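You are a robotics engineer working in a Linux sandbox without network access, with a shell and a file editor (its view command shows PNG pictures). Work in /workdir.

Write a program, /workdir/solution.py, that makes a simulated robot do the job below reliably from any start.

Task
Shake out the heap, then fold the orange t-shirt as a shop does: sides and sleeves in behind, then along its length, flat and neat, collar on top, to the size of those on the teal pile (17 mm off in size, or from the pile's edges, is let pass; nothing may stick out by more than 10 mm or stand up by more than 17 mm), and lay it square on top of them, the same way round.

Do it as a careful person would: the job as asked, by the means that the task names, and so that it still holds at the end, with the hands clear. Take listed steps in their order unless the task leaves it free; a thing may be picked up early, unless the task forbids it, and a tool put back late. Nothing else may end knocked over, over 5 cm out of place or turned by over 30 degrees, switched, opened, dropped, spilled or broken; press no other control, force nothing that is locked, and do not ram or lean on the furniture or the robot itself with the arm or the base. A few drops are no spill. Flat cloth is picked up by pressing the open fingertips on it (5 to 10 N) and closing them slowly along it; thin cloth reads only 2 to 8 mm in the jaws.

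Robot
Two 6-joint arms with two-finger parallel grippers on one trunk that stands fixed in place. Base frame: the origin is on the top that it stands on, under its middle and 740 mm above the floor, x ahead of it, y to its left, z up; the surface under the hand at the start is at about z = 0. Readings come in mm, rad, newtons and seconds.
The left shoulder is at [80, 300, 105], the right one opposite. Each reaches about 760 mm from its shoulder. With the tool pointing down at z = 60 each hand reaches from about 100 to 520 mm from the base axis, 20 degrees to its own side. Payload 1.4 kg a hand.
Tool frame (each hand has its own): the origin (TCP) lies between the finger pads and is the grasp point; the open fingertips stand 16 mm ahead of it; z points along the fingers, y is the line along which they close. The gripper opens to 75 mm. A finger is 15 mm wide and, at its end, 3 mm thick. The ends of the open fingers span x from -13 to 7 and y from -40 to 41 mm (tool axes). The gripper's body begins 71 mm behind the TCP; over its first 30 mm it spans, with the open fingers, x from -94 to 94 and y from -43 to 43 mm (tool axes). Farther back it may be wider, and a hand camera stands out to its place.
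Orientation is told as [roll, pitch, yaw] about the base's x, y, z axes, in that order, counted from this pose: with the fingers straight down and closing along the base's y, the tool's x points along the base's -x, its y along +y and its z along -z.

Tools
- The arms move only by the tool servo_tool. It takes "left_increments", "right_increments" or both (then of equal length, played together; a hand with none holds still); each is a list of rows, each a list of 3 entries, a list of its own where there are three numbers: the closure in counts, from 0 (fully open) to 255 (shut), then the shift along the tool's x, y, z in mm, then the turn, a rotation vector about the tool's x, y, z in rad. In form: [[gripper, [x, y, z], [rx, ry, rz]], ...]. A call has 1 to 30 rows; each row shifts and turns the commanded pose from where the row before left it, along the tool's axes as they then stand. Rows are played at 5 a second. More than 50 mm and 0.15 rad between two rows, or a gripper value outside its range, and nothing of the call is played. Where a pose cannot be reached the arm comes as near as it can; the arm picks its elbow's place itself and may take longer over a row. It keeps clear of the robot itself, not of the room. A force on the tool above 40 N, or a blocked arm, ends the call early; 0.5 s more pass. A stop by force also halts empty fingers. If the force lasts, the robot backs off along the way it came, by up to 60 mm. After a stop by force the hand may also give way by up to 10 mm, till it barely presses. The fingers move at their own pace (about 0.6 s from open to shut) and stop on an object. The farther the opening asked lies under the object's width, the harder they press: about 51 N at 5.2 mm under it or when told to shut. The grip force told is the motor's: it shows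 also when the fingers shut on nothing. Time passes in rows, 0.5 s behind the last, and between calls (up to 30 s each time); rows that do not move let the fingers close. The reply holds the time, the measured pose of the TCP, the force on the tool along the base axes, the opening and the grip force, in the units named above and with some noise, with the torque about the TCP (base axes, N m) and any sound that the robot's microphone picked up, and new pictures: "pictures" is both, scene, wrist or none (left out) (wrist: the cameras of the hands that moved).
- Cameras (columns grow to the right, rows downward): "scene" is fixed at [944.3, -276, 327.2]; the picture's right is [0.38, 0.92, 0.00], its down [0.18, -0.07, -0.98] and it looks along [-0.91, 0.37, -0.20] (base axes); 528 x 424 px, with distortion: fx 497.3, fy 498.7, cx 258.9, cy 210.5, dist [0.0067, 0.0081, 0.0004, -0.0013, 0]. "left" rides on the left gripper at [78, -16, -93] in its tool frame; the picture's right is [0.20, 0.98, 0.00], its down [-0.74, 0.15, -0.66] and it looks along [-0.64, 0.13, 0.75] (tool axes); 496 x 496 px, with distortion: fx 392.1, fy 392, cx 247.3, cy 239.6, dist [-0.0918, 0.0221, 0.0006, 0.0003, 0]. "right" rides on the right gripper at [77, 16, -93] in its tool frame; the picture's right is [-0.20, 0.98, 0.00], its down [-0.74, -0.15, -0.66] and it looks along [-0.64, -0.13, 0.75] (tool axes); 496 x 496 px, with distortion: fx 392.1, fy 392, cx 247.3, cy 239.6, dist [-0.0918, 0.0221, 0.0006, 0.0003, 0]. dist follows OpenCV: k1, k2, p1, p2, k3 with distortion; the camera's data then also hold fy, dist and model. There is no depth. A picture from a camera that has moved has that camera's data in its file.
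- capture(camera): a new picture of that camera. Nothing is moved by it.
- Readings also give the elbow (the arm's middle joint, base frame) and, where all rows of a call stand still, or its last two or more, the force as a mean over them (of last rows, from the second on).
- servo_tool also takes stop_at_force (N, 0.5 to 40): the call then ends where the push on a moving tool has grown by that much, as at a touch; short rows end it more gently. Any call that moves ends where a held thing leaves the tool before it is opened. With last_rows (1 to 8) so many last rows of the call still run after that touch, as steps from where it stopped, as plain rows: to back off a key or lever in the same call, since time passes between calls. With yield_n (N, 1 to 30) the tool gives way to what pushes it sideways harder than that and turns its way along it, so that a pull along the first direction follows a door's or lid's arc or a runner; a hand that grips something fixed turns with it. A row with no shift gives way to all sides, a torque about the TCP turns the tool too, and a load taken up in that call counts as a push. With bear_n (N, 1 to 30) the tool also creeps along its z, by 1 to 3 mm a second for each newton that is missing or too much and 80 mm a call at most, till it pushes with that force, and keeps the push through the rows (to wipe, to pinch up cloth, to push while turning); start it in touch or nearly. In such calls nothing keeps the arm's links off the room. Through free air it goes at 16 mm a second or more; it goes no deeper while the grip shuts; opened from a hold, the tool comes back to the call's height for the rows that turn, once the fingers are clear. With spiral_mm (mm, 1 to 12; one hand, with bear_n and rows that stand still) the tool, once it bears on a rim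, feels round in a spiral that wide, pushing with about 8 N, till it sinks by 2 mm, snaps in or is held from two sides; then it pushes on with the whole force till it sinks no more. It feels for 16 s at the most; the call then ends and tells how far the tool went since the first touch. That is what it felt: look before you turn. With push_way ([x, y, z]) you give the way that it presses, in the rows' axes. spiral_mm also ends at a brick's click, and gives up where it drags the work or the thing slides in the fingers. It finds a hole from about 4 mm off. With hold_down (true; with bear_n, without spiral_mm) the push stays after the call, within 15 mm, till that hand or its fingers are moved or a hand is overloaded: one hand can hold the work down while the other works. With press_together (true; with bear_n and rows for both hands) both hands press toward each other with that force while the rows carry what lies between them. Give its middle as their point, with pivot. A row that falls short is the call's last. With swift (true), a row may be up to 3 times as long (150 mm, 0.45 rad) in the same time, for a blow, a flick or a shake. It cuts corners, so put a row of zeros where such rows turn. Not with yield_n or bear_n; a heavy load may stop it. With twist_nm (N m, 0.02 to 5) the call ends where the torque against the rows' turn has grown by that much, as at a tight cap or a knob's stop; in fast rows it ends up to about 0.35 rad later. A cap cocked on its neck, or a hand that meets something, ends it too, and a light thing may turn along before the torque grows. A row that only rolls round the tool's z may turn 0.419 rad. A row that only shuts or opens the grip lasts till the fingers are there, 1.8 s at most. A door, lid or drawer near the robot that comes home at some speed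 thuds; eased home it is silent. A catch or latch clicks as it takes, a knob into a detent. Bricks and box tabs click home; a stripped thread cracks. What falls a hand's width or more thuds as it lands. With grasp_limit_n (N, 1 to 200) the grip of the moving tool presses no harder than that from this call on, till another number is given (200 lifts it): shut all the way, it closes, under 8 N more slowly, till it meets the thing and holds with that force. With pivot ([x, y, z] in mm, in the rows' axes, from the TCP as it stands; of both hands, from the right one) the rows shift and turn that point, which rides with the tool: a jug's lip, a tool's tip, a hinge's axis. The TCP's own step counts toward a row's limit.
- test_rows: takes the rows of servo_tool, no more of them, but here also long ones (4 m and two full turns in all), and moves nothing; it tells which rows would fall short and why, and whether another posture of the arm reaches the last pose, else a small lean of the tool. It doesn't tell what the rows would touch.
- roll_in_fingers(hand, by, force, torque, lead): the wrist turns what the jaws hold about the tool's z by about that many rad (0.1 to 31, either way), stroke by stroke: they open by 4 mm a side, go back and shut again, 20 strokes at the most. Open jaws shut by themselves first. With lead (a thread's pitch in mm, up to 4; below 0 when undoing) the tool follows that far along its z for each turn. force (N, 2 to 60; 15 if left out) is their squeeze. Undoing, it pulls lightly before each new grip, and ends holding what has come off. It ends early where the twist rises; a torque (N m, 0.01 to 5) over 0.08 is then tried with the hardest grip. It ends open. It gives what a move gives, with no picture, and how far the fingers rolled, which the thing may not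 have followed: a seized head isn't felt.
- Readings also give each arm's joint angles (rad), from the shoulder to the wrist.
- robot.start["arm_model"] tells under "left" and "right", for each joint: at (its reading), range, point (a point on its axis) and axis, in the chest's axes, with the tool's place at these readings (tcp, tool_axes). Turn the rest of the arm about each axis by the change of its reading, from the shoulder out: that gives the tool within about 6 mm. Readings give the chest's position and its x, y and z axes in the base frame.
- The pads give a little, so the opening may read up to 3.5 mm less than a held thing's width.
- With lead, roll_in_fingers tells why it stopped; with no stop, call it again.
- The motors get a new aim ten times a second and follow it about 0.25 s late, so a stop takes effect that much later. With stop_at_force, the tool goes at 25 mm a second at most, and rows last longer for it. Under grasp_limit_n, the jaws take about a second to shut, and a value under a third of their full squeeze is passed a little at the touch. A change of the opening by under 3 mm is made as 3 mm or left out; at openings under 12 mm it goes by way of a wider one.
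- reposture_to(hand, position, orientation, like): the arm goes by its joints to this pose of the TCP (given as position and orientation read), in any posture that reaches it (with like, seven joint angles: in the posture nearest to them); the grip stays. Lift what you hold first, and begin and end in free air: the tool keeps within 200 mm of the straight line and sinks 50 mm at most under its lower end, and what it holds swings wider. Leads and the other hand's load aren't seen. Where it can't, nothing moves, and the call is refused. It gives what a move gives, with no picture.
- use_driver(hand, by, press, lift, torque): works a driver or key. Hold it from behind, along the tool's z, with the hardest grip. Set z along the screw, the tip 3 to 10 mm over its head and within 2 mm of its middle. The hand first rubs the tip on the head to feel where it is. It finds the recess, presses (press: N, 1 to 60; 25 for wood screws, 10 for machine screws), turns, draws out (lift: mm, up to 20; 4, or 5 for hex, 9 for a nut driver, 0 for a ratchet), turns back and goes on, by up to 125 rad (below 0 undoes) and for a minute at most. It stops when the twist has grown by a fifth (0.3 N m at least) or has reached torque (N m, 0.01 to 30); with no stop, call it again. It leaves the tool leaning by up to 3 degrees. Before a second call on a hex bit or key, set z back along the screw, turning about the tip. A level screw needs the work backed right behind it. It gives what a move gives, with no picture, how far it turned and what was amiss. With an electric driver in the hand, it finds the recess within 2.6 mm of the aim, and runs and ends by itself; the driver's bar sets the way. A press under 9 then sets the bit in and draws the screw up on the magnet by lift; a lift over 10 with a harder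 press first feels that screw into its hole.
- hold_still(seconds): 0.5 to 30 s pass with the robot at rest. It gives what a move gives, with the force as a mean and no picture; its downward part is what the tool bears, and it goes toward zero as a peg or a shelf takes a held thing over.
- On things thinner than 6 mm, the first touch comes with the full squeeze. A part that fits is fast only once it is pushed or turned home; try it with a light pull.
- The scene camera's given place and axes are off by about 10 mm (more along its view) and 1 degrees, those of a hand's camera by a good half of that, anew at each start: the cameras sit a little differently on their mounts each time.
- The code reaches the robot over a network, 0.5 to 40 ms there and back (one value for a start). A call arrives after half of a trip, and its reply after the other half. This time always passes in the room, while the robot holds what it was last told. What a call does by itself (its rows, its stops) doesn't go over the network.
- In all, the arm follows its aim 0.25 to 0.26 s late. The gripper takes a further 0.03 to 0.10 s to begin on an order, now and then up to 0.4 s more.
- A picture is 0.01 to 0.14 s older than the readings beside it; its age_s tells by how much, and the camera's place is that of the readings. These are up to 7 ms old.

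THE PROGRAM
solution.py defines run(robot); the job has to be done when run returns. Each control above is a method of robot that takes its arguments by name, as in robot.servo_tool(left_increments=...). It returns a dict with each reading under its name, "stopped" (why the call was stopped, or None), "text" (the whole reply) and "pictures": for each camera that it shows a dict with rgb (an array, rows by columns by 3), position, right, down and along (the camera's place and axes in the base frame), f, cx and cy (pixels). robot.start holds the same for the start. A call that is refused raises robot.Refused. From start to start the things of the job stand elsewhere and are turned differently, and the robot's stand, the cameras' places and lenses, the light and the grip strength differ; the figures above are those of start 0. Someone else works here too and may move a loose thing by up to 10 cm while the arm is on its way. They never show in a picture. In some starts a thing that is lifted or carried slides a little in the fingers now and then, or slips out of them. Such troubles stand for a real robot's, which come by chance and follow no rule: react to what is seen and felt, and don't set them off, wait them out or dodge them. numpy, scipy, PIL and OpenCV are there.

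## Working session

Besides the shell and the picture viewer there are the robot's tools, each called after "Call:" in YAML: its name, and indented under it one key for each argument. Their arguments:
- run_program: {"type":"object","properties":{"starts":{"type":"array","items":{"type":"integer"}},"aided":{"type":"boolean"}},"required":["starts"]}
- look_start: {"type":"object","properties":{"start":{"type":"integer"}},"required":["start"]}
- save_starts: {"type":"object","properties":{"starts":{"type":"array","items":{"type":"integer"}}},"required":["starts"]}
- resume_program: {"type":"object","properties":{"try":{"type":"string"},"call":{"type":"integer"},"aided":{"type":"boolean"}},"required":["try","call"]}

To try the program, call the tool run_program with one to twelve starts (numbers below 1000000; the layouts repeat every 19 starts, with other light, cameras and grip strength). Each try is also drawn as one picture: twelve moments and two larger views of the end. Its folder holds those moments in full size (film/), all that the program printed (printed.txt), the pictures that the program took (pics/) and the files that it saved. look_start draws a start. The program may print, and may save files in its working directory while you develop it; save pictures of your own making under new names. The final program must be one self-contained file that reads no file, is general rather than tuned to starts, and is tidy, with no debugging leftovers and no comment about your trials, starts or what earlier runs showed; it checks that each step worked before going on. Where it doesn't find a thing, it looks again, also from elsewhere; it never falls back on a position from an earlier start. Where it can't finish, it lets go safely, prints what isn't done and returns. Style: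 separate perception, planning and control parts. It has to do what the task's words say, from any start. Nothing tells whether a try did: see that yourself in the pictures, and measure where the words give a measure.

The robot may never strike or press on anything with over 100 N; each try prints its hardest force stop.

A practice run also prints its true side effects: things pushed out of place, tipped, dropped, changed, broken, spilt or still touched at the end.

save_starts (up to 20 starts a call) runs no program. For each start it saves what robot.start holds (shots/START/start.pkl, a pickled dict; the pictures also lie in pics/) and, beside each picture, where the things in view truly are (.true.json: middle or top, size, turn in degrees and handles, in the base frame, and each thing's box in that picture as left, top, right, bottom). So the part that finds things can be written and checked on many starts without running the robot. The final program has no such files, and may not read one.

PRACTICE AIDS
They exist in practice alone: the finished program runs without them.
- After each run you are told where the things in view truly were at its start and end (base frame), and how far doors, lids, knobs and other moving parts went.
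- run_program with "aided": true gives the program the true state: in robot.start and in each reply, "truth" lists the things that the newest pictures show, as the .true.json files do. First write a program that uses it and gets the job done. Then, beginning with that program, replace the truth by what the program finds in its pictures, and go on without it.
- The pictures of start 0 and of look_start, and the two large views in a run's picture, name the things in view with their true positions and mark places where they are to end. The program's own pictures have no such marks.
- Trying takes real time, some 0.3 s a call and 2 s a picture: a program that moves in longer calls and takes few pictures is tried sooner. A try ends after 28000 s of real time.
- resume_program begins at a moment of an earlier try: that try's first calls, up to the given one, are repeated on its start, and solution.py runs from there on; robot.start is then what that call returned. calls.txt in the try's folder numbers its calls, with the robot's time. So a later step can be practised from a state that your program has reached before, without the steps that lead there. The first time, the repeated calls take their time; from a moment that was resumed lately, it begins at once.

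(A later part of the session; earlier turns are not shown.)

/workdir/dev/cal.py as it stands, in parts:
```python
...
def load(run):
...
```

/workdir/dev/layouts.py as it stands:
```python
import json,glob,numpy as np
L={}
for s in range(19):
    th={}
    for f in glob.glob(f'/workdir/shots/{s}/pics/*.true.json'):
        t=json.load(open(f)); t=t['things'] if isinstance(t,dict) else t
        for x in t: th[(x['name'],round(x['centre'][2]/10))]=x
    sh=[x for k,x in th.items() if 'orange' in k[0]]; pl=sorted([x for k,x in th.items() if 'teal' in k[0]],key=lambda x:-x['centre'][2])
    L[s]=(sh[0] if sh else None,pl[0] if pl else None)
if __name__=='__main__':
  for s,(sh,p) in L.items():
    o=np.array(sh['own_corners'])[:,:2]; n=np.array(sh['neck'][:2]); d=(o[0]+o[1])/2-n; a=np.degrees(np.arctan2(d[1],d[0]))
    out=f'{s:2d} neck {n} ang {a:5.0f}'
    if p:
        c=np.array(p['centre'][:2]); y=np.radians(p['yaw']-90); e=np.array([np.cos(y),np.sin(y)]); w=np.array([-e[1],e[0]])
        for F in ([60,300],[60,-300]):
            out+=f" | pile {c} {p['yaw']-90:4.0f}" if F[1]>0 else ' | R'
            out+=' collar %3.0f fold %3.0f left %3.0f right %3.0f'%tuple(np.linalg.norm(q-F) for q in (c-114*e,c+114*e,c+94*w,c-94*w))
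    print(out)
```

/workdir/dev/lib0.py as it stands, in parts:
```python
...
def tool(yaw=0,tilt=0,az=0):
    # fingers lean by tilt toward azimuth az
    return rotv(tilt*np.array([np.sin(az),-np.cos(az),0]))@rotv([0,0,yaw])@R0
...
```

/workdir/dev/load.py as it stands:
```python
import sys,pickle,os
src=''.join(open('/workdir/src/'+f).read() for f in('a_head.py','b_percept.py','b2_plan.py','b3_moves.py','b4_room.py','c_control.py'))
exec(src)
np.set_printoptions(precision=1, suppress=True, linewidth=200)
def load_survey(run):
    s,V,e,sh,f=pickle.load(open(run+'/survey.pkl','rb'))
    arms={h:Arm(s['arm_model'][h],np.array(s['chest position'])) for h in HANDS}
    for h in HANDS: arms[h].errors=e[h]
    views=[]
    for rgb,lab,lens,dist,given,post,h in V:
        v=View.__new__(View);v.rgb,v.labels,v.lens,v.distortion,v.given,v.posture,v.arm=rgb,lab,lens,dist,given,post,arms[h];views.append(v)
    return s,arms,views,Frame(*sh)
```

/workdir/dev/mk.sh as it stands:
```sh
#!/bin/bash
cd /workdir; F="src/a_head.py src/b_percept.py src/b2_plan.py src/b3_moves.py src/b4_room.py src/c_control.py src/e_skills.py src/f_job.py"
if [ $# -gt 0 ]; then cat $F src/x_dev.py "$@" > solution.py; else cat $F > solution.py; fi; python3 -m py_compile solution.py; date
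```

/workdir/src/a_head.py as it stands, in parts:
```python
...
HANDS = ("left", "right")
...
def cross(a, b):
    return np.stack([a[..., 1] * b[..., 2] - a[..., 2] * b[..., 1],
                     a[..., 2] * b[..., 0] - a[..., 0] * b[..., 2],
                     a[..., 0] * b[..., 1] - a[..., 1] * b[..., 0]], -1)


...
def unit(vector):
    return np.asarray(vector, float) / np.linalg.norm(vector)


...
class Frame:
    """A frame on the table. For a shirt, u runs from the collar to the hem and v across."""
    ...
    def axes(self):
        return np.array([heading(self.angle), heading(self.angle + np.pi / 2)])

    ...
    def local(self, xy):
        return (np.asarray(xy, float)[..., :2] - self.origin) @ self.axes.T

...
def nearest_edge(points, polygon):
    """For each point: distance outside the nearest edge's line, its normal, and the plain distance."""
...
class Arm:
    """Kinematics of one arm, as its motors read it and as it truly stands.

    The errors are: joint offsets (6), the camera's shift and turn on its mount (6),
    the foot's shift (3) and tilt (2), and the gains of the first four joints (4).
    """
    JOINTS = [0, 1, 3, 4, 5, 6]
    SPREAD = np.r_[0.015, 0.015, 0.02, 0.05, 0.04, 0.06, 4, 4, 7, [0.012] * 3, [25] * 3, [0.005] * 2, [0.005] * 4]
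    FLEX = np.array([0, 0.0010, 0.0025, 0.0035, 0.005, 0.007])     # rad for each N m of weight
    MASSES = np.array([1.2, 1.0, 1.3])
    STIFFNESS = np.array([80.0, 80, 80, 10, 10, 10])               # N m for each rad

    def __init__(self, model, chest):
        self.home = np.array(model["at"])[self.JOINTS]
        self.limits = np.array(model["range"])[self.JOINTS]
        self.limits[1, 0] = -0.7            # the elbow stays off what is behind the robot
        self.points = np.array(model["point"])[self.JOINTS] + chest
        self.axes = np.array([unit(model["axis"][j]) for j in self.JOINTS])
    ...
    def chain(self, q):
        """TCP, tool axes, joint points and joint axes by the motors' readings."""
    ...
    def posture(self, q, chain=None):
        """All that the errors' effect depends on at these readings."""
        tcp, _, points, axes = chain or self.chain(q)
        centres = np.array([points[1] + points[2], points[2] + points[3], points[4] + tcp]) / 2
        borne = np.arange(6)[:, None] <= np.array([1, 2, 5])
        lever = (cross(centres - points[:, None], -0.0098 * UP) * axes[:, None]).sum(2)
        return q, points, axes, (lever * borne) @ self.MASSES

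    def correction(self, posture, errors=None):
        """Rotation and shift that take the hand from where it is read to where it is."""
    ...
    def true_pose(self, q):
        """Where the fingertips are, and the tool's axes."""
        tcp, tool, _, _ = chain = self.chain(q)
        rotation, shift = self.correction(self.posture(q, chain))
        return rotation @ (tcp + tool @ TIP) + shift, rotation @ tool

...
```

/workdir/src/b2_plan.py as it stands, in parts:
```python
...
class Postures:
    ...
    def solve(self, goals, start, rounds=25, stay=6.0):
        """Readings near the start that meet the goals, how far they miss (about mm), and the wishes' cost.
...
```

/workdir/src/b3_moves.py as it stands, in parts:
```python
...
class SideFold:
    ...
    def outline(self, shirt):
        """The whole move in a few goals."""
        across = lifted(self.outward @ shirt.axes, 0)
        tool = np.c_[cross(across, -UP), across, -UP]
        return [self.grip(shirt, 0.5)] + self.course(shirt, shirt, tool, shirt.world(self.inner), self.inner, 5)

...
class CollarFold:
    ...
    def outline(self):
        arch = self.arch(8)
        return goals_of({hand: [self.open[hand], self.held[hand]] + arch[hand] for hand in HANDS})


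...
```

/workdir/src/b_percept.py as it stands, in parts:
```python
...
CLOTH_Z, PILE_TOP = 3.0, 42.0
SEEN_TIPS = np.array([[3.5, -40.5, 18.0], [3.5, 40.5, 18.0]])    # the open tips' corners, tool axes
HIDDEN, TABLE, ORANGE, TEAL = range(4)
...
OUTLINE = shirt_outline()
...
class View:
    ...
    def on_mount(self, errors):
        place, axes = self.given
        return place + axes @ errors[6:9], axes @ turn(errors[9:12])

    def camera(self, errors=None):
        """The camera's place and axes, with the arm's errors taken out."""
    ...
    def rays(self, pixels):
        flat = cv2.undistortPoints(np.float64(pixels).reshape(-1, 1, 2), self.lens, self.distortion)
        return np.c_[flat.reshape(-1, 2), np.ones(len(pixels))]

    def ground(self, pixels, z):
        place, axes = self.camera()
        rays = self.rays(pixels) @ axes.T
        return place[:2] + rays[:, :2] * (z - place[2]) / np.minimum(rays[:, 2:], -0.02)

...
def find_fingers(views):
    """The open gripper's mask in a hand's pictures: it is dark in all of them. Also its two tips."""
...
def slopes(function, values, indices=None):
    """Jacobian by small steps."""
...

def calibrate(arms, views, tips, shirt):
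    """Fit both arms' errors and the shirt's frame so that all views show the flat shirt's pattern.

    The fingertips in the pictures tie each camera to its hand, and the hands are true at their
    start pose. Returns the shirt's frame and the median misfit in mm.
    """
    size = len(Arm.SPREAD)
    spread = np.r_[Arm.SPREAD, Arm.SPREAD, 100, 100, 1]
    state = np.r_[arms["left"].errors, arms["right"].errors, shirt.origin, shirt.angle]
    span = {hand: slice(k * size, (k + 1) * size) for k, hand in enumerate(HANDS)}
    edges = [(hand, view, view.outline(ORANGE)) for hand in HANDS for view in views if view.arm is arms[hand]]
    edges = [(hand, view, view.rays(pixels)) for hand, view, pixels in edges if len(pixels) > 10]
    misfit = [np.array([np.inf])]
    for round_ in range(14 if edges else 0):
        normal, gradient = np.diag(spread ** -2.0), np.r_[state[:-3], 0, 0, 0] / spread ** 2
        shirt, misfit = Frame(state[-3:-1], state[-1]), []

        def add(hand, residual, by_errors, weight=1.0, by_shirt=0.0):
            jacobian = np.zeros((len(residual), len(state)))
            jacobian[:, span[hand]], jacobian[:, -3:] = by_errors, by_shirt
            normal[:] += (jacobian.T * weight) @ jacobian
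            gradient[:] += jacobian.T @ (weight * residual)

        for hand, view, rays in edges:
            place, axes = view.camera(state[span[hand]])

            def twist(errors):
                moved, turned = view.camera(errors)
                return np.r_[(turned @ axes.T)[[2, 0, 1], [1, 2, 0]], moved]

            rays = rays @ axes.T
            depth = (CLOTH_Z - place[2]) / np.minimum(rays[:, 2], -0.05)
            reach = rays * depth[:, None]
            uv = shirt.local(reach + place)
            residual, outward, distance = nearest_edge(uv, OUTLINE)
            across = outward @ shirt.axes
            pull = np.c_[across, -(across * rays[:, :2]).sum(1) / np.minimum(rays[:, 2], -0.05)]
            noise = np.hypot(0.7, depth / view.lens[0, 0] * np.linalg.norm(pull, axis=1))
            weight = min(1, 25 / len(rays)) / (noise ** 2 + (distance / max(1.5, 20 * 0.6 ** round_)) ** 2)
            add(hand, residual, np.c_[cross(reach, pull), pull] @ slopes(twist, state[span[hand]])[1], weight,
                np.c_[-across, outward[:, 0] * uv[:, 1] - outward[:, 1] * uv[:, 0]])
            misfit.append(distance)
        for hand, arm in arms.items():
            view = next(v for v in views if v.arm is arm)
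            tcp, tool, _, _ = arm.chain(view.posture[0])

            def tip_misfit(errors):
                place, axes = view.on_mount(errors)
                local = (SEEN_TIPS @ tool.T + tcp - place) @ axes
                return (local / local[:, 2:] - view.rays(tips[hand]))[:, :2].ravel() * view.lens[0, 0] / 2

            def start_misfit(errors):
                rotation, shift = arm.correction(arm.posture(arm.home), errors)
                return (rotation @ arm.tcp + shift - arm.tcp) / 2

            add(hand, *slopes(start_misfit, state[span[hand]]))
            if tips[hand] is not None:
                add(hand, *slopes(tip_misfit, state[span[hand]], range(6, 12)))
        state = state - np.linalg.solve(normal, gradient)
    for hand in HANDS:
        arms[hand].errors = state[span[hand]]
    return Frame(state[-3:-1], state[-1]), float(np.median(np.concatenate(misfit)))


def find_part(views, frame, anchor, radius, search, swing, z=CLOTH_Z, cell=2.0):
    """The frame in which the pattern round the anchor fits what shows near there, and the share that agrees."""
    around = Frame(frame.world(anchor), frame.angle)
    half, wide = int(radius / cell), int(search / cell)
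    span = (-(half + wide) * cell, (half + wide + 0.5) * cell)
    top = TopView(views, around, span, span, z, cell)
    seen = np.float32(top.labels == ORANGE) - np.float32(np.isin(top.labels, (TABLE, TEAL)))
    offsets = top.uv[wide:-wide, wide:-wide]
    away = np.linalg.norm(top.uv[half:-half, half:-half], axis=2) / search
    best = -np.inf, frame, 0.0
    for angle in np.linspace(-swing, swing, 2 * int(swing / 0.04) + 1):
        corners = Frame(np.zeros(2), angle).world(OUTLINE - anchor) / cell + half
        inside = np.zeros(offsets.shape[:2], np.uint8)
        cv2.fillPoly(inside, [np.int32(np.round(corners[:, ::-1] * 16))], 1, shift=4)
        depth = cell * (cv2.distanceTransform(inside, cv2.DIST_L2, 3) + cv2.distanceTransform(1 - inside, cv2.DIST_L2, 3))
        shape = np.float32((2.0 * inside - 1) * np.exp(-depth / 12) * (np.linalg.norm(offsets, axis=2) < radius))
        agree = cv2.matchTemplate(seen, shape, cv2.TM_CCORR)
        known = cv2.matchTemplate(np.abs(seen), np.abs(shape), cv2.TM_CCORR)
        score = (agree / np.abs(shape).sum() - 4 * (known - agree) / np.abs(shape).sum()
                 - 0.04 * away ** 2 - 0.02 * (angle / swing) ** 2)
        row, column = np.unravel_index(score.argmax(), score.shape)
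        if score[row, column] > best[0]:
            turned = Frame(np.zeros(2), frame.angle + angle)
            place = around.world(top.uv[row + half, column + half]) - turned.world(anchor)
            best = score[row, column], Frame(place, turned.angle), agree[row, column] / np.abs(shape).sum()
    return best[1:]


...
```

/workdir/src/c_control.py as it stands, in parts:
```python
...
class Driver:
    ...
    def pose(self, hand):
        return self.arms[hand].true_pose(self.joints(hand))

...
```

View /workdir/tmp.png

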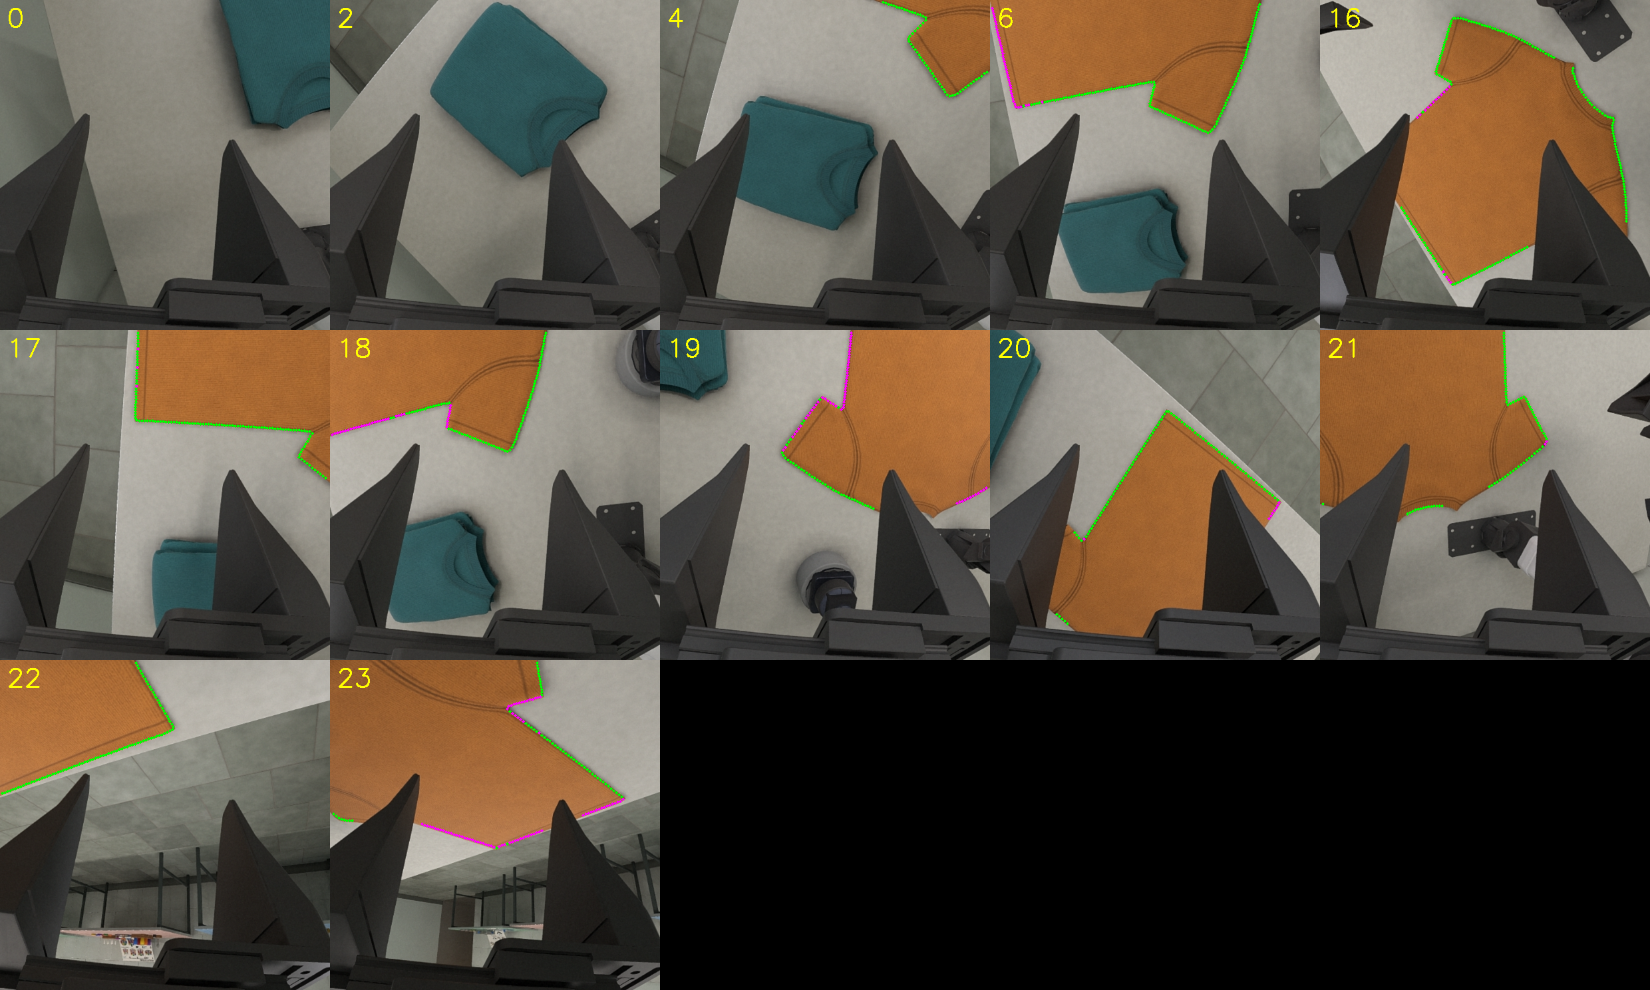

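```bash
cd /workdir && cat > dev/q3.py <<'E'
exec(open('/workdir/dev/load.py').read())
np.set_printoptions(precision=3)
def refit_survey(k):
    s,arms,views,shirt=load_survey(f'/workdir/runs/006_start{k}')
    tips={}
    for h in HANDS:
        tips[h]=find_fingers([v for v in views if v.arm is arms[h]])[1]; arms[h].errors=np.zeros(21)
    sh,mis=calibrate(arms,views,tips,shirt)
    return s,arms,views,sh,mis,tips
def resid(arms,views,sh):
    for h in HANDS:
        out=[]
        for v in views:
            if v.arm is arms[h]:
                px=v.outline(ORANGE)
                if len(px)>10: out.append(np.median(nearest_edge(sh.local(v.ground(px,CLOTH_Z)),OUTLINE)[2]).round(1))
        print('  ',h,round(float(np.linalg.norm(arms[h].errors/Arm.SPREAD)),1),np.array(out).tolist())
if __name__=='__main__':
  for k in (14,6,1,5):
    s,arms,views,sh,mis,tips=refit_survey(k)
    print(k,sh,mis,tips['left'].tolist(),tips['right'].tolist()); resid(arms,views,sh)
    print(arms['left'].errors)
    for h in HANDS:
        a=arms[h]; q=np.array(s[h+'_joint angles'])[Arm.JOINTS]; print(h,a.chain(q)[0]-s[h+'_position'], a.foot, [ (np.array(v.given[0])-a.chain(v.posture[0])[0])@a.chain(v.posture[0])[1] for v in views if v.arm is a][::4])
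E
python3 dev/q3.py
```

```text
14 Frame(origin=array([ 129.017, -167.864]), angle=np.float64(0.052807020143598025)) 0.6326857653845512 [[128.6551724137931, 171.0], [348.5483870967742, 210.0]] [[128.0, 221.0], [358.57142857142856, 181.0]]
   left 13.0 [0.4, 1.3, 1.7, 0.6, 2.1, 3.4, 1.1, 1.1, 0.8, 3.6]
   right 3.8 [0.5, 0.6, 0.5, 0.4, 0.4, 0.2, 0.4, 0.5, 0.5, 0.3, 0.3, 0.6]
[  0.003   0.014  -0.166   0.173   0.041  -0.052   2.076   0.901  -6.845   0.002   0.005  -0.011   7.675  -6.601 -32.61   -0.005  -0.002   0.002   0.032   0.006   0.031]
left [-0.092 -0.059  0.086] [ 60.  299.9] [array([ 77.488, -15.192, -94.07 ]), array([ 78.152, -16.406, -92.486]), array([ 76.419, -15.668, -93.754])]
right [-0.152 -0.239 -0.22 ] [  60.  -300.1] [array([ 78.356,  14.996, -92.943]), array([ 77.957,  16.337, -92.111]), array([ 76.429,  15.168, -92.669])]
6 Frame(origin=array([ 94.656, -73.214]), angle=np.float64(0.004044814808506577)) 0.4775741349478153 [[147.83870967741936, 184.0], [355.23333333333335, 217.0]] [[135.9655172413793, 211.0], [363.92857142857144, 171.0]]
   left 4.8 [0.3, 0.3, 0.4, 0.5, 0.4, 0.3, 0.5, 0.4, 0.3, 0.4, 0.8, 0.2, 2.0]
   right 3.2 [0.7, 0.3, 0.6, 0.7, 0.3, 0.5, 0.7, 1.2, 0.7, 0.3, 0.2]
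[  0.014  -0.001  -0.      0.03    0.026  -0.029  -3.794  -0.33  -16.042   0.002   0.004   0.01    9.456   1.957  -1.369   0.005  -0.016   0.003   0.005   0.006  -0.   ]
left [-0.39  -0.421 -0.046] [ 59.9 300. ] [array([ 78.559, -15.196, -92.877]), array([ 78.271, -16.604, -92.881]), array([ 77.876, -15.148, -92.81 ]), array([ 76.478, -16.729, -92.952])]
right [ 0.134 -0.111  0.256] [  59.9 -300. ] [array([ 77.407,  14.473, -93.324]), array([ 78.216,  15.674, -92.532]), array([ 76.067,  15.583, -92.731])]
1 Frame(origin=array([100.365, -96.491]), angle=np.float64(0.05250933143233975)) 0.5188873772256613 [[151.76666666666665, 187.0], [366.8787878787879, 225.0]] [[148.5, 235.0], [408.16666666666663, 194.0]]
   left 4.3 [0.2, 0.5, 0.5, 0.4, 0.4, 0.5, 0.6, 0.5, 0.4, 0.3, 1.0]
   right 5.3 [0.7, 0.7, 0.5, 1.1, 0.4, 0.6, 0.7, 0.6, 0.7, 0.4, 0.2, 0.3]
[-0.006  0.011 -0.005  0.015 -0.008  0.044 -2.964 -3.611 -9.455  0.003 -0.009  0.001  5.595  0.947  3.095  0.    -0.015  0.005  0.005  0.008  0.002]
left [-0.529  0.514 -0.498] [ 59.9 300. ] [array([ 76.772, -17.362, -93.616]), array([ 76.488, -15.491, -94.052]), array([ 77.15 , -16.892, -93.914])]
right [-0.504 -0.015 -0.662] [  59.9 -300. ] [array([ 77.298,  17.129, -93.176]), array([ 76.169,  16.335, -93.573]), array([ 77.761,  17.131, -93.438])]
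5 Frame(origin=array([74.325,  2.374]), angle=np.float64(0.03451051712614792)) 0.4908704628989485 [[136.72727272727275, 186.0], [359.8648648648649, 225.0]] [[133.61290322580646, 213.0], [372.1428571428571, 171.0]]
   left 4.4 [0.3, 0.3, 0.4, 0.5, 0.5, 0.3, 0.9, 0.6, 0.6, 0.2, 0.9]
   right 3.7 [0.3, 0.4, 0.6, 1.4, 0.5, 0.4, 0.5, 0.4, 0.7, 0.2, 0.3]
[ 0.005  0.011 -0.001 -0.02  -0.018  0.07  -1.084 -3.357 -6.049 -0.    -0.001 -0.    -1.833  7.899  3.071  0.004 -0.018  0.003  0.004  0.005  0.002]
left [ 0.125 -0.127  0.013] [ 59.9 300.1] [array([ 78.774, -16.473, -92.51 ]), array([ 76.56 , -17.577, -92.847]), array([ 78.933, -16.286, -93.058])]
right [-0.057  0.012 -0.194] [  59.9 -299.9] [array([ 75.954,  15.858, -93.293]), array([ 77.235,  14.958, -92.619]), array([ 76.017,  16.57 , -93.162])]
```

```bash
cd /workdir && cat > dev/q4.py <<'E'
exec(open('/workdir/dev/q3.py').read().split("if __name__")[0])
from scipy.optimize import least_squares
import sys
def fit(k,hand,extras):
    s,arms,views,sh=load_survey(f'/workdir/runs/006_start{k}')
    arm=arms[hand]; V=[(v,v.rays(px)) for v in views if v.arm is arm for px in [v.outline(ORANGE)] if len(px)>10]
    V=[(v,r[::max(1,len(r)//25)]) for v,r in V]
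    tips=find_fingers([v for v in views if v.arm is arm])[1]
    names=[n for n in extras]; sizes={'flex':6,'focal':2,'sin':12,'gain56':2,'len':12,'tilt':12,'sign':6}; sig={'flex':.003,'focal':.02,'sin':.02,'gain56':.01,'len':3,'tilt':.01,'sign':.01}
    def cam(v,x):
        e=x[:21]; ex={};i=21
        for n in names: ex[n]=x[i:i+sizes[n]]*sig[n]; i+=sizes[n]
        e=e*Arm.SPREAD; q,points,axes,torque=v.posture; e=e.copy()
        if 'flex' in ex: e[:6]+=ex['flex']*torque
        if 'sign' in ex: e[:6]+=ex['sign']*np.tanh(torque/.3)
        if 'sin' in ex: e[:6]+=ex['sin'][:6]*np.sin(q)+ex['sin'][6:]*np.cos(q)
        if 'gain56' in ex: e[4:6]+=ex['gain56']*(q-arm.home)[4:]
        p,R=v.camera(e)
        if 'len' in ex:
            p=p+ex['len'][0]*unit(points[2]-points[1])+ex['len'][1]*unit(points[3]-points[2])+ex['len'][2]*unit(points[4]-points[3])+ex['len'][3]*axes[1]
        return p,R,1+ex.get('focal',np.zeros(2))
    def f(x,per=False):
        out=[]
        for v,r in V:
            p,R,fs=cam(v,x); rr=(r*np.r_[fs,1])@R.T
            out.append(nearest_edge(sh.local(p+rr*((CLOTH_Z-p[2])/rr[:,2:])),OUTLINE)[0])
        if per: return [round(float(np.median(np.abs(o))),1) for o in out]
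        e=x[:21]*Arm.SPREAD; v=V[0][0]; tcp,tool,_,_=arm.chain(v.posture[0]); p,R=v.on_mount(e); l=(SEEN_TIPS@tool.T+tcp-p)@R
        rot,shift=arm.correction(arm.posture(arm.home),e)
        o=np.concatenate(out)/1.2; o=np.sign(o)*np.sqrt(4*np.log1p(o*o/4))
        return np.r_[o,x,(l/l[:,2:]-v.rays(tips))[:,:2].ravel()*200,(rot@arm.tcp+shift-arm.tcp)/2]
    x0=np.r_[arm.errors/Arm.SPREAD,np.zeros(sum(sizes[n] for n in names))]
    r=least_squares(f,x0,max_nfev=25)
    print(k,hand,extras,'cost',round(2*r.cost),'prior',round(np.linalg.norm(r.x[:21]),1),f(r.x,True),r.x[21:].round(1).tolist(), 'start',(r.fun[-3:]*2).round(1))
for ex in ([],['flex'],['focal'],['sin'],['gain56'],['len'],['sign']):
    fit(14,'left',ex)
E
python3 dev/q4.py
```

```text
14 left [] cost 846 prior 15.7 [0.5, 0.9, 1.6, 0.7, 1.8, 2.5, 1.3, 0.7, 0.8, 1.9] [] start [0.1 1.7 1. ]
14 left ['flex'] cost 755 prior 12.6 [0.4, 1.4, 1.4, 0.5, 1.7, 2.4, 1.1, 0.8, 0.7, 1.7] [0.0, 1.6, -3.3, -1.6, -2.4, 0.2] start [-8.8  2.6  2.3]
14 left ['focal'] cost 811 prior 15.4 [0.4, 0.9, 1.0, 0.5, 1.3, 3.0, 1.1, 0.6, 1.1, 2.2] [-0.7, 0.1] start [-0.4  1.2  2.1]
14 left ['sin'] cost 316 prior 4.6 [0.5, 0.5, 0.6, 0.2, 0.4, 0.5, 0.5, 0.5, 0.9, 1.8] [0.9, 1.4, 2.5, 0.8, 1.8, -0.1, 0.3, -3.6, 0.2, -7.8, 0.4, -0.5] start [ 0.8  1.5 -6.7]
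14 left ['gain56'] cost 824 prior 15.0 [0.7, 0.8, 1.4, 0.6, 1.9, 3.3, 0.7, 0.6, 0.9, 1.8] [2.3, 0.2] start [ 0.8  2.5 -0.7]
14 left ['len'] cost 623 prior 10.1 [0.8, 0.8, 1.0, 0.8, 1.0, 1.9, 1.2, 0.4, 0.6, 1.3] [3.6, -3.2, 1.8, -0.7, 0.0, 0.0, 0.0, 0.0, 0.0, 0.0, 0.0, 0.0] start [1.  2.9 0.3]
14 left ['sign'] cost 810 prior 14.1 [0.7, 0.9, 1.1, 0.4, 2.0, 3.0, 1.3, 0.8, 1.1, 1.9] [0.0, 1.8, -2.2, 1.0, -1.2, 1.4] start [-1.   2.5 -1.5]
```

```bash
cd /workdir && cat > dev/q5.py <<'E'
exec(open('/workdir/dev/q3.py').read().split("if __name__")[0])
from scipy.optimize import least_squares
def fit(k,hand,joints,sig=.02):
    s,arms,views,sh=load_survey(f'/workdir/runs/006_start{k}')
    arm=arms[hand]; V=[(v,v.rays(px)) for v in views if v.arm is arm for px in [v.outline(ORANGE)] if len(px)>10]
    V=[(v,r[::max(1,len(r)//25)]) for v,r in V]
    tips=find_fingers([v for v in views if v.arm is arm])[1]
    def f(x,per=False):
        out=[]; D=x[21:].reshape(len(V),-1)*sig
        for (v,r),d in zip(V,D):
            e=x[:21]*Arm.SPREAD; e[joints]+=d
            p,R=v.camera(e); rr=r@R.T
            out.append(nearest_edge(sh.local(p+rr*((CLOTH_Z-p[2])/rr[:,2:])),OUTLINE)[0])
        if per: return [round(float(np.median(np.abs(o))),1) for o in out]
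        e=x[:21]*Arm.SPREAD; v=V[0][0]; tcp,tool,_,_=arm.chain(v.posture[0]); p,R=v.on_mount(e); l=(SEEN_TIPS@tool.T+tcp-p)@R
        rot,shift=arm.correction(arm.posture(arm.home),e)
        o=np.concatenate(out)/1.2; o=np.sign(o)*np.sqrt(4*np.log1p(o*o/4))
        return np.r_[o,x,(l/l[:,2:]-v.rays(tips))[:,:2].ravel()*200,(rot@arm.tcp+shift-arm.tcp)/2]
    x0=np.r_[arm.errors/Arm.SPREAD*0.3,np.zeros(len(V)*len(joints))]
    r=least_squares(f,x0,max_nfev=25)
    print(k,hand,joints,'cost',round(2*r.cost),'prior',round(np.linalg.norm(r.x[:21]),1),(r.x[:21]*Arm.SPREAD).round(3)[[0,1,2,3,4,5,12,13,14]], 'start',(r.fun[-3:]*2).round(1))
    for (v,_),d,m in zip(V,r.x[21:].reshape(len(V),-1)*sig,f(r.x,True)): print('   q',v.posture[0].round(2),'tq',v.posture[3].round(2),'dev',(d*1000).round().astype(int),m)
fit(14,'left',[0,1,2,3,4,5])
fit(6,'left',[0,1,2,3,4,5])
E
python3 dev/q5.py
```

```text
14 left [0, 1, 2, 3, 4, 5] cost 89 prior 2.4 [ 0.014  0.006 -0.016  0.054  0.032 -0.029 10.181 -0.488  1.426] start [-1.5  1.6  1.5]
   q [ 0.09 -0.2   1.45  1.45  1.2   1.91] tq [ 0.    3.34  4.87  1.1   0.57 -0.  ] dev [-2 -6 -1 12 -2  1] 0.3
   q [ 0.6  -0.19  1.44  1.44  1.21  1.91] tq [ 0.    3.44  4.87  1.12  0.56 -0.01] dev [ 3 -1  1  7  1  7] 0.3
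   q [1.08 0.49 0.56 1.45 1.2  1.89] tq [ 0.    8.12  4.59  1.38  0.5  -0.06] dev [ 7 -2  1  3 12  2] 0.3
   q [0.36 0.45 0.77 1.44 1.2  1.89] tq [ 0.    8.13  4.84  1.13  0.57 -0.01] dev [-4 -4  2  8  0  0] 0.2
   q [ 0.65 -0.42  1.67  1.45  1.2   1.91] tq [ 0.    1.79  4.86  1.11  0.57 -0.  ] dev [-1 -4  2  9 -6  8] 0.3
   q [ 1.27 -0.42  1.67  1.46  1.93 -1.89] tq [ 0.    1.78  4.85  1.08 -0.57  0.  ] dev [-3 -2  2 11  8  2] 0.3
   q [ 0.74  0.32  0.91  1.45  1.93 -1.91] tq [ 0.    7.19  4.85  1.13 -0.56  0.01] dev [ -8 -12   8   2   2  -8] 0.3
   q [ 1.41  0.43  0.68  1.45  1.94 -1.89] tq [ 0.    7.82  4.69  1.29 -0.53  0.04] dev [ 2  1 -1  5 17 -6] 0.4
   q [ 0.57  0.78  0.62  1.31  1.57 -0.  ] tq [ 0.   10.16  4.9   0.82 -0.    0.  ] dev [-8  5  6  4  3 -1] 0.2
   q [ 1.   -0.12  1.84  1.    1.57  0.01] tq [ 0.    4.29  5.22  0.79 -0.   -0.  ] dev [-11 -12 -27  -5   0 -15] 0.6
6 left [0, 1, 2, 3, 4, 5] cost 284 prior 3.0 [ 0.012 -0.002 -0.014  0.041  0.037 -0.036  7.045 -3.703 -0.187] start [-2.   0.2  1.6]
   q [-0.34 -0.2   1.46  1.44  1.2   1.91] tq [0.   3.42 4.89 1.09 0.57 0.  ] dev [ 2  1 -2 -6 -4  0] 0.2
   q [ 0.11 -0.2   1.45  1.44  1.2   1.91] tq [ 0.    3.37  4.87  1.1   0.57 -0.  ] dev [-1 -5 -6  5  0 -1] 0.3
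   q [ 0.57 -0.2   1.45  1.46  1.19  1.88] tq [0.   3.36 4.84 1.08 0.58 0.  ] dev [ 4 -7  3  4  5  6] 0.3
   q [0.69 0.46 0.64 1.46 1.2  1.89] tq [ 0.    7.97  4.66  1.3   0.52 -0.05] dev [  4 -11   1   9   4  -1] 0.3
   q [1.13 0.45 0.76 1.44 1.2  1.89] tq [ 0.    8.1   4.84  1.16  0.56 -0.01] dev [ 9  0  4  6 10  7] 0.3
   q [0.27 0.32 0.96 1.44 1.21 1.9 ] tq [0.   7.31 4.91 1.06 0.57 0.  ] dev [-2 -4 -2  2  0  0] 0.2
   q [ 0.53 -0.41  1.72  1.44  1.2   1.9 ] tq [0.   1.95 4.92 1.02 0.59 0.01] dev [-3 -5  1  6  2  4] 0.2
   q [ 1.23 -0.42  1.74  1.45  1.93 -1.89] tq [ 0.    1.83  4.9   0.97 -0.58 -0.02] dev [-2 -5 -1  9 -3  3] 0.3
   q [ 0.7   0.14  1.12  1.45  1.94 -1.9 ] tq [ 0.    5.92  4.87  1.07 -0.57 -0.  ] dev [  1 -17  -3   6   0  -1] 0.3
   q [ 1.48  0.43  0.75  1.48  1.94 -1.9 ] tq [ 0.    7.86  4.75  1.17 -0.55  0.02] dev [ 2 -2  3  3 -7 -7] 0.1
   q [ 1.02  0.42  0.75  1.4   1.94 -1.9 ] tq [ 0.    7.94  4.86  1.27 -0.53  0.04] dev [ 2 -6  1  0  0 -2] 0.3
   q [ 0.5   0.55  1.    1.15  1.58 -0.  ] tq [ 0.    9.07  5.13  0.83 -0.01  0.  ] dev [-5  1  0  0  1  4] 0.2
   q [1.34 0.75 0.68 1.27 1.57 0.01] tq [ 0.   10.08  4.95  0.83 -0.   -0.  ] dev [  5   4  -1  18   5 -16] 0.4
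```

```bash
cd /workdir && python3 - <<'E'
import re
s=open('src/b_percept.py').read()
a=s.index('def calibrate('); b=s.index('def find_part(')
new='''def calibrate(arms, views, tips, shirt):
    """Fit both arms' errors and the shirt's frame so that all views show the flat shirt's pattern.

    The fingertips in the pictures tie each camera to its hand, and the hands are true at their
    start pose. In each view the joints may stand a little off, by their play.
    Returns the shirt's frame and the median misfit in mm.
    """
    edges = [(hand, view, view.outline(ORANGE)) for hand in HANDS for view in views if view.arm is arms[hand]]
    edges = [(hand, view, view.rays(pixels)) for hand, view, pixels in edges if len(pixels) > 10]
    size, plays = len(Arm.SPREAD), slice(2 * len(Arm.SPREAD), -3)
    span = {hand: slice(k * size, (k + 1) * size) for k, hand in enumerate(HANDS)}
    spread = np.r_[Arm.SPREAD, Arm.SPREAD, np.zeros(6 * len(edges)), 100, 100, 1]
    state = np.r_[np.zeros(len(spread) - 3), shirt.origin, shirt.angle]
    misfit = [np.array([np.inf])]
    for round_ in range(14 if edges else 0):
        play = state[plays].reshape(-1, 6)
        spread[plays] = np.repeat(np.sqrt(Arm.PLAY ** 2 + 0.5 * (play ** 2).mean(1)), 6)
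        normal, gradient = np.diag(spread ** -2.0), np.r_[state[:-3], 0, 0, 0] / spread ** 2
        shirt, misfit = Frame(state[-3:-1], state[-1]), []

        def add(hand, residual, by_errors, weight=1.0, by_shirt=0.0, view_number=None):
            jacobian = np.zeros((len(residual), len(state)))
            jacobian[:, span[hand]], jacobian[:, -3:] = by_errors, by_shirt
            if view_number is not None:
                jacobian[:, plays][:, 6 * view_number:][:, :6] = by_errors[:, :6]
            normal[:] += (jacobian.T * weight) @ jacobian
            gradient[:] += jacobian.T @ (weight * residual)

        for number, (hand, view, rays) in enumerate(edges):
            errors = state[span[hand]] + np.r_[play[number], np.zeros(size - 6)]
            place, axes = view.camera(errors)

            def twist(other_errors):
                moved, turned = view.camera(other_errors)
                return np.r_[(turned @ axes.T)[[2, 0, 1], [1, 2, 0]], moved]

            rays = rays @ axes.T
            depth = (CLOTH_Z - place[2]) / np.minimum(rays[:, 2], -0.05)
            reach = rays * depth[:, None]
            uv = shirt.local(reach + place)
            residual, outward, distance = nearest_edge(uv, OUTLINE)
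            across = outward @ shirt.axes
            pull = np.c_[across, -(across * rays[:, :2]).sum(1) / np.minimum(rays[:, 2], -0.05)]
            noise = np.hypot(0.7, depth / view.lens[0, 0] * np.linalg.norm(pull, axis=1))
            weight = min(1, 25 / len(rays)) / (noise ** 2 + (distance / max(1.5, 20 * 0.6 ** round_)) ** 2)
            add(hand, residual, np.c_[cross(reach, pull), pull] @ slopes(twist, errors)[1], weight,
                np.c_[-across, outward[:, 0] * uv[:, 1] - outward[:, 1] * uv[:, 0]], number)
            misfit.append(distance)
        for hand, arm in arms.items():
            view = next(v for v in views if v.arm is arm)
            tcp, tool, _, _ = arm.chain(view.posture[0])

            def tip_misfit(errors):
                place, axes = view.on_mount(errors)
                local = (SEEN_TIPS @ tool.T + tcp - place) @ axes
                return (local / local[:, 2:] - view.rays(tips[hand]))[:, :2].ravel() * view.lens[0, 0] / 2

            def start_misfit(errors):
                rotation, shift = arm.correction(arm.posture(arm.home), errors)
                return (rotation @ arm.tcp + shift - arm.tcp) / 2

            add(hand, *slopes(start_misfit, state[span[hand]]))
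            if tips[hand] is not None:
                add(hand, *slopes(tip_misfit, state[span[hand]], range(6, 12)))
        state = state - np.linalg.solve(normal, gradient)
    for hand in HANDS:
        arms[hand].errors = state[span[hand]]
    return Frame(state[-3:-1], state[-1]), float(np.median(np.concatenate(misfit)))


'''
open('src/b_percept.py','w').write(s[:a]+new+s[b:])
s=open('src/a_head.py').read()
s=s.replace("    MASSES =","    PLAY = 0.004                                                   # rad\n    MASSES =")
open('src/a_head.py','w').write(s)
E
cat > dev/q6.py <<'E'
exec(open('/workdir/dev/q3.py').read().split("if __name__")[0])
exec(open('/workdir/dev/layouts.py').read().split('if __name__')[0])
np.set_printoptions(precision=1)
for k in (14,6,1,5,2,3,12,16):
    s,old,_,osh=load_survey(f'/workdir/runs/006_start{k}')
    s,arms,views,sh,mis,tips=refit_survey(k)
    o=L[k%19][0]
    print(k,sh.origin,osh.origin,round(mis,2),sh.local(np.array(o['own_corners'])).round().tolist()); resid(arms,views,sh)
    for h in HANDS:
        print('    new-old',h,[(arms[h].true_pose(np.array(q))[0]-old[h].true_pose(np.array(q))[0]) for q in ((1.49,-0.52,2.75,0.42,1.51,-1.55),(.6,.3,1.7,.7,2,1),(.6,1.2,.8,.5,2.4,1))])
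    if k in(14,): 
        c=pickle.load(open(f'/workdir/cache/{k}.pkl','rb')); pickle.dump((c[0],{h:arms[h].errors for h in HANDS},(sh.origin,sh.angle),c[3]),open(f'/workdir/cache/{k}.pkl','wb'))
E
time python3 dev/q6.py
```

```text
14 [ 131.9 -167. ] [ 129.  -167.9] 0.33 [[434.0, 168.0], [434.0, -165.0], [88.0, -251.0], [88.0, 254.0]]
   left 2.5 [0.4, 0.7, 0.7, 0.6, 1.4, 1.9, 1.7, 0.7, 1.6, 26.5]
   right 2.8 [0.5, 0.7, 0.6, 1.0, 0.6, 0.6, 0.9, 1.3, 1.4, 0.6, 0.3, 0.8]
    new-old left [array([  3.7,  32. , -12.6]), array([-10.1,  11.9,  -7. ]), array([-6.2,  8.9,  5.3])]
    new-old right [array([3.8, 1.8, 1.8]), array([ 2.3, -1.7,  1.4]), array([ 2.9, -3.3,  0.9])]
6 [ 95.  -73.3] [ 94.7 -73.2] 0.32 [[433.0, 166.0], [434.0, -167.0], [87.0, -253.0], [87.0, 252.0]]
   left 3.7 [0.9, 0.4, 1.1, 0.5, 1.2, 0.6, 1.1, 1.5, 1.6, 0.7, 1.6, 0.7, 1.6]
   right 2.8 [0.8, 0.4, 1.1, 0.7, 0.9, 1.1, 0.9, 1.2, 1.2, 0.7, 1.4]
    new-old left [array([ 0.4, -6.5,  5. ]), array([ 1.1, -2.3,  1.5]), array([-0.4, -1.9,  0.1])]
    new-old right [array([1.1, 3.8, 2.4]), array([0.7, 1.7, 0.4]), array([-0.6,  1.5, -2. ])]
1 [100.6 -95. ] [100.4 -96.5] 0.32 [[433.0, 166.0], [433.0, -167.0], [86.0, -252.0], [87.0, 252.0]]
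   left 2.6 [1.8, 0.4, 0.6, 1.1, 0.5, 0.8, 1.1, 0.9, 0.7, 1.7, 0.6]
   right 4.4 [0.5, 0.5, 0.7, 1.2, 1.6, 0.5, 1.4, 0.7, 2.3, 0.4, 3.5, 0.5]
    new-old left [array([-0.3, -4.6,  4.4]), array([ 0. , -0.2,  0.7]), array([-1.7,  0.2, -0.4])]
    new-old right [array([0.9, 5.7, 3.8]), array([1.8, 0.7, 0. ]), array([ 0.5, -0.1, -2.4])]
5 [75.   2.7] [74.3  2.4] 0.32 [[433.0, 166.0], [434.0, -167.0], [87.0, -255.0], [86.0, 251.0]]
   left 2.8 [0.7, 0.4, 1.1, 0.4, 1.1, 0.7, 1.5, 1.8, 1.3, 0.5, 2.2]
   right 2.4 [0.6, 0.3, 0.6, 1.7, 0.4, 0.7, 0.6, 0.8, 1.0, 1.8, 1.6]
    new-old left [array([ 0.8, -5.5,  4.4]), array([ 1.4, -0.2,  0.8]), array([ 0.4,  1. , -0.9])]
    new-old right [array([0.3, 1.1, 3.8]), array([-0.7, -0.7,  0.6]), array([-2. , -0.8, -0.5])]
2 [ 84.7 -32.6] [ 83.8 -33.1] 0.34 [[435.0, 167.0], [434.0, -167.0], [89.0, -252.0], [89.0, 253.0]]
   left 2.3 [0.5, 0.6, 1.3, 0.6, 0.7, 0.5, 2.1, 0.6, 2.0, 0.8, 2.2]
   right 2.5 [0.6, 0.4, 0.9, 0.8, 0.8, 0.6, 1.6, 0.5, 1.6, 0.3, 1.4]
    new-old left [array([ 1. , -5.2,  2.8]), array([ 1. , -1.2,  1. ]), array([ 0.5, -0.5,  0.6])]
    new-old right [array([1.2, 6. , 3.6]), array([1.4, 1.3, 0.9]), array([0.3, 0.5, 0. ])]
3 [ 258.3 -504.7] [ 261.7 -505.6] 0.35 [[435.0, 169.0], [435.0, -164.0], [88.0, -250.0], [88.0, 256.0]]
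   left 3.1 [1.5, 0.7, 1.9, 1.7, 2.1, 4.0, 1.5]
   right 3.2 [1.3, 2.3, 1.2, 2.0, 1.5, 2.0, 0.4, 0.6, 5.1, 1.1, 3.1, 2.4]
    new-old left [array([-1.8,  0.9,  3.3]), array([-2.9,  0.2, -1.6]), array([-6. , -0.4, -6. ])]
    new-old right [array([-0.6,  4.3,  2.8]), array([2.3, 2.4, 1.6]), array([1.5, 3. , 1.6])]
12 [93.3 14.3] [92.1 14.5] 0.31 [[434.0, 166.0], [433.0, -167.0], [87.0, -252.0], [87.0, 252.0]]
   left 2.0 [0.5, 0.4, 1.0, 0.6, 0.7, 1.6, 1.0, 1.9, 1.1, 2.3, 1.4]
   right 3.0 [0.5, 0.5, 0.8, 1.8, 1.4, 0.7, 1.5, 0.5, 1.2, 0.8, 1.2]
    new-old left [array([ 1.2, -4.7,  2.9]), array([ 1.3, -1.3,  0.5]), array([ 0.1, -0.1, -1.8])]
    new-old right [array([ 1.2, -1.4, -1.5]), array([-0.9, -0.6, -0.1]), array([-0.1, -0.5,  0.3])]
16 [ 356.7 -511.3] [ 354.9 -512.8] 0.34 [[434.0, 168.0], [433.0, -165.0], [86.0, -250.0], [88.0, 255.0]]
   left 2.3 [0.4, 1.0, 0.5, 1.0, 0.7, 3.1, 1.5]
   right 1.9 [1.6, 0.3, 0.8, 0.1, 1.0, 0.6, 0.8, 0.8, 1.0, 0.7, 1.2, 2.9]
    new-old left [array([ 1.7, -3.5,  0.6]), array([ 0.9, -1.6, -1.1]), array([-0.3, -1.4, -4.1])]
    new-old right [array([-0.8, -0.3,  2.2]), array([-1.5,  2. ,  2.3]), array([-2. ,  5.1,  3.3])]
real	0m9.626s
user	0m17.430s
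sys	0m0.280s
```

```bash
cd /workdir && ls runs/006_start14; grep -n -iE "fail|stop|reach" runs/006_start14/log.txt | head; tail -12 runs/006_start14/log.txt | cut -c1-200; ls runs/006_start14/pics | tail -4; cat runs/006_start14/pics/$(ls runs/006_start14/pics | grep left.json | tail -1)
```

```text
calls.txt
film
film.png
log.txt
map0.png
pics
printed.txt
solution.py
survey.pkl
  [17] look_from  t=33.6 real=45 r aim[222.8  15.5 129.9] off[-2.   3.5 -1.2] z[ 17  34 -92] F[0.9 1.4 1.7] w=74.9 
  [18] park       t=35.4 real=46 r aim[ 281.5 -407.   193. ] off[ 1.4 -2.7 -4.6] z[ 24 -11 -96] F[0.7 0.3 0.5] w=74.9 
  [19] look_from  t=38.0 real=50 l aim[ 183.1 -162.2  313.6] off[ 9.4 -6.9 16. ] z[ -6 -65 -76] F[-0.9  1.1 -1.1] w=74.9 
  [20] look_from  t=39.8 real=52 l aim[453.6  37.5 279.8] off[ 1.4  0.8 -3.9] z[ 25 -48 -84] F[1.4 0.2 1.1] w=74.9 
  [21] look_from  t=41.6 real=54 l aim[184.8  74.2 276.4] off[ 0.6  0.6 -0.8] z[  9 -52 -85] F[ 0.6 -0.3  1.6] w=74.9 
  [22] look_from  t=45.9 real=58 l aim[228.5 105.8 272.1] off[-1.5  1.5 -0.5] z[ 45 -26 -86] F[-0.1 -0.5  0.3] w=74.9 
  [23] look_from  t=47.5 real=61 l aim[445.7  89.7 287.9] off[ 0.5 -3.2  0.6] z[ 53  -1 -85] F[-0.1  0.8 -0.9] w=74.9 
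  [24] look_from  t=49.3 real=64 l aim[ 236.8 -144.   312.2] off[-1.4  5.8  3.4] z[ 43 -43 -79] F[-0.7  0.3 -0.8] w=74.9 
  [25] look_from  t=52.3 real=67 l aim[481.6  31.1 130. ] off[ 2.7 -0.5  4.6] z[ 34 -21 -92] F[ 0.5 -0.5  0.1] w=74.9 
  [26] look_from  t=54.1 real=70 l aim[221.1  50.1 130. ] off[ 2.  -1.2  3.3] z[ 22 -33 -92] F[ 0.1 -0.5  1.8] w=74.9 
  [27] park       t=55.9 real=71 l aim[281.4 406.7 193. ] off[-0.4 -3.2 -2.7] z[ 24  11 -96] F[-0.4 -0.3 -0.8] w=74.9 
  [27] park       t=55.9 real=71 r aim[ 281.5 -407.   193. ] off[ 0.3 -3.1 -3.7] z[ 24 -12 -96] F[ 0.2 -0.6 -0.2] w=74.9 
032_left.json
032_left.png
034_left.json
034_left.png
{"position": [147.4, 132.3, 207.0], "right": [0.7128, 0.6962, -0.0842], "down": [0.3525, -0.2519, 0.9012], "along": [0.6063, -0.6721, -0.425], "f": 392.1, "cx": 247.3, "cy": 239.6, "fy": 392.0, "dist": [-0.0918, 0.0221, 0.0006, 0.0003, 0], "model": "radial", "age_s": 0.022}
```

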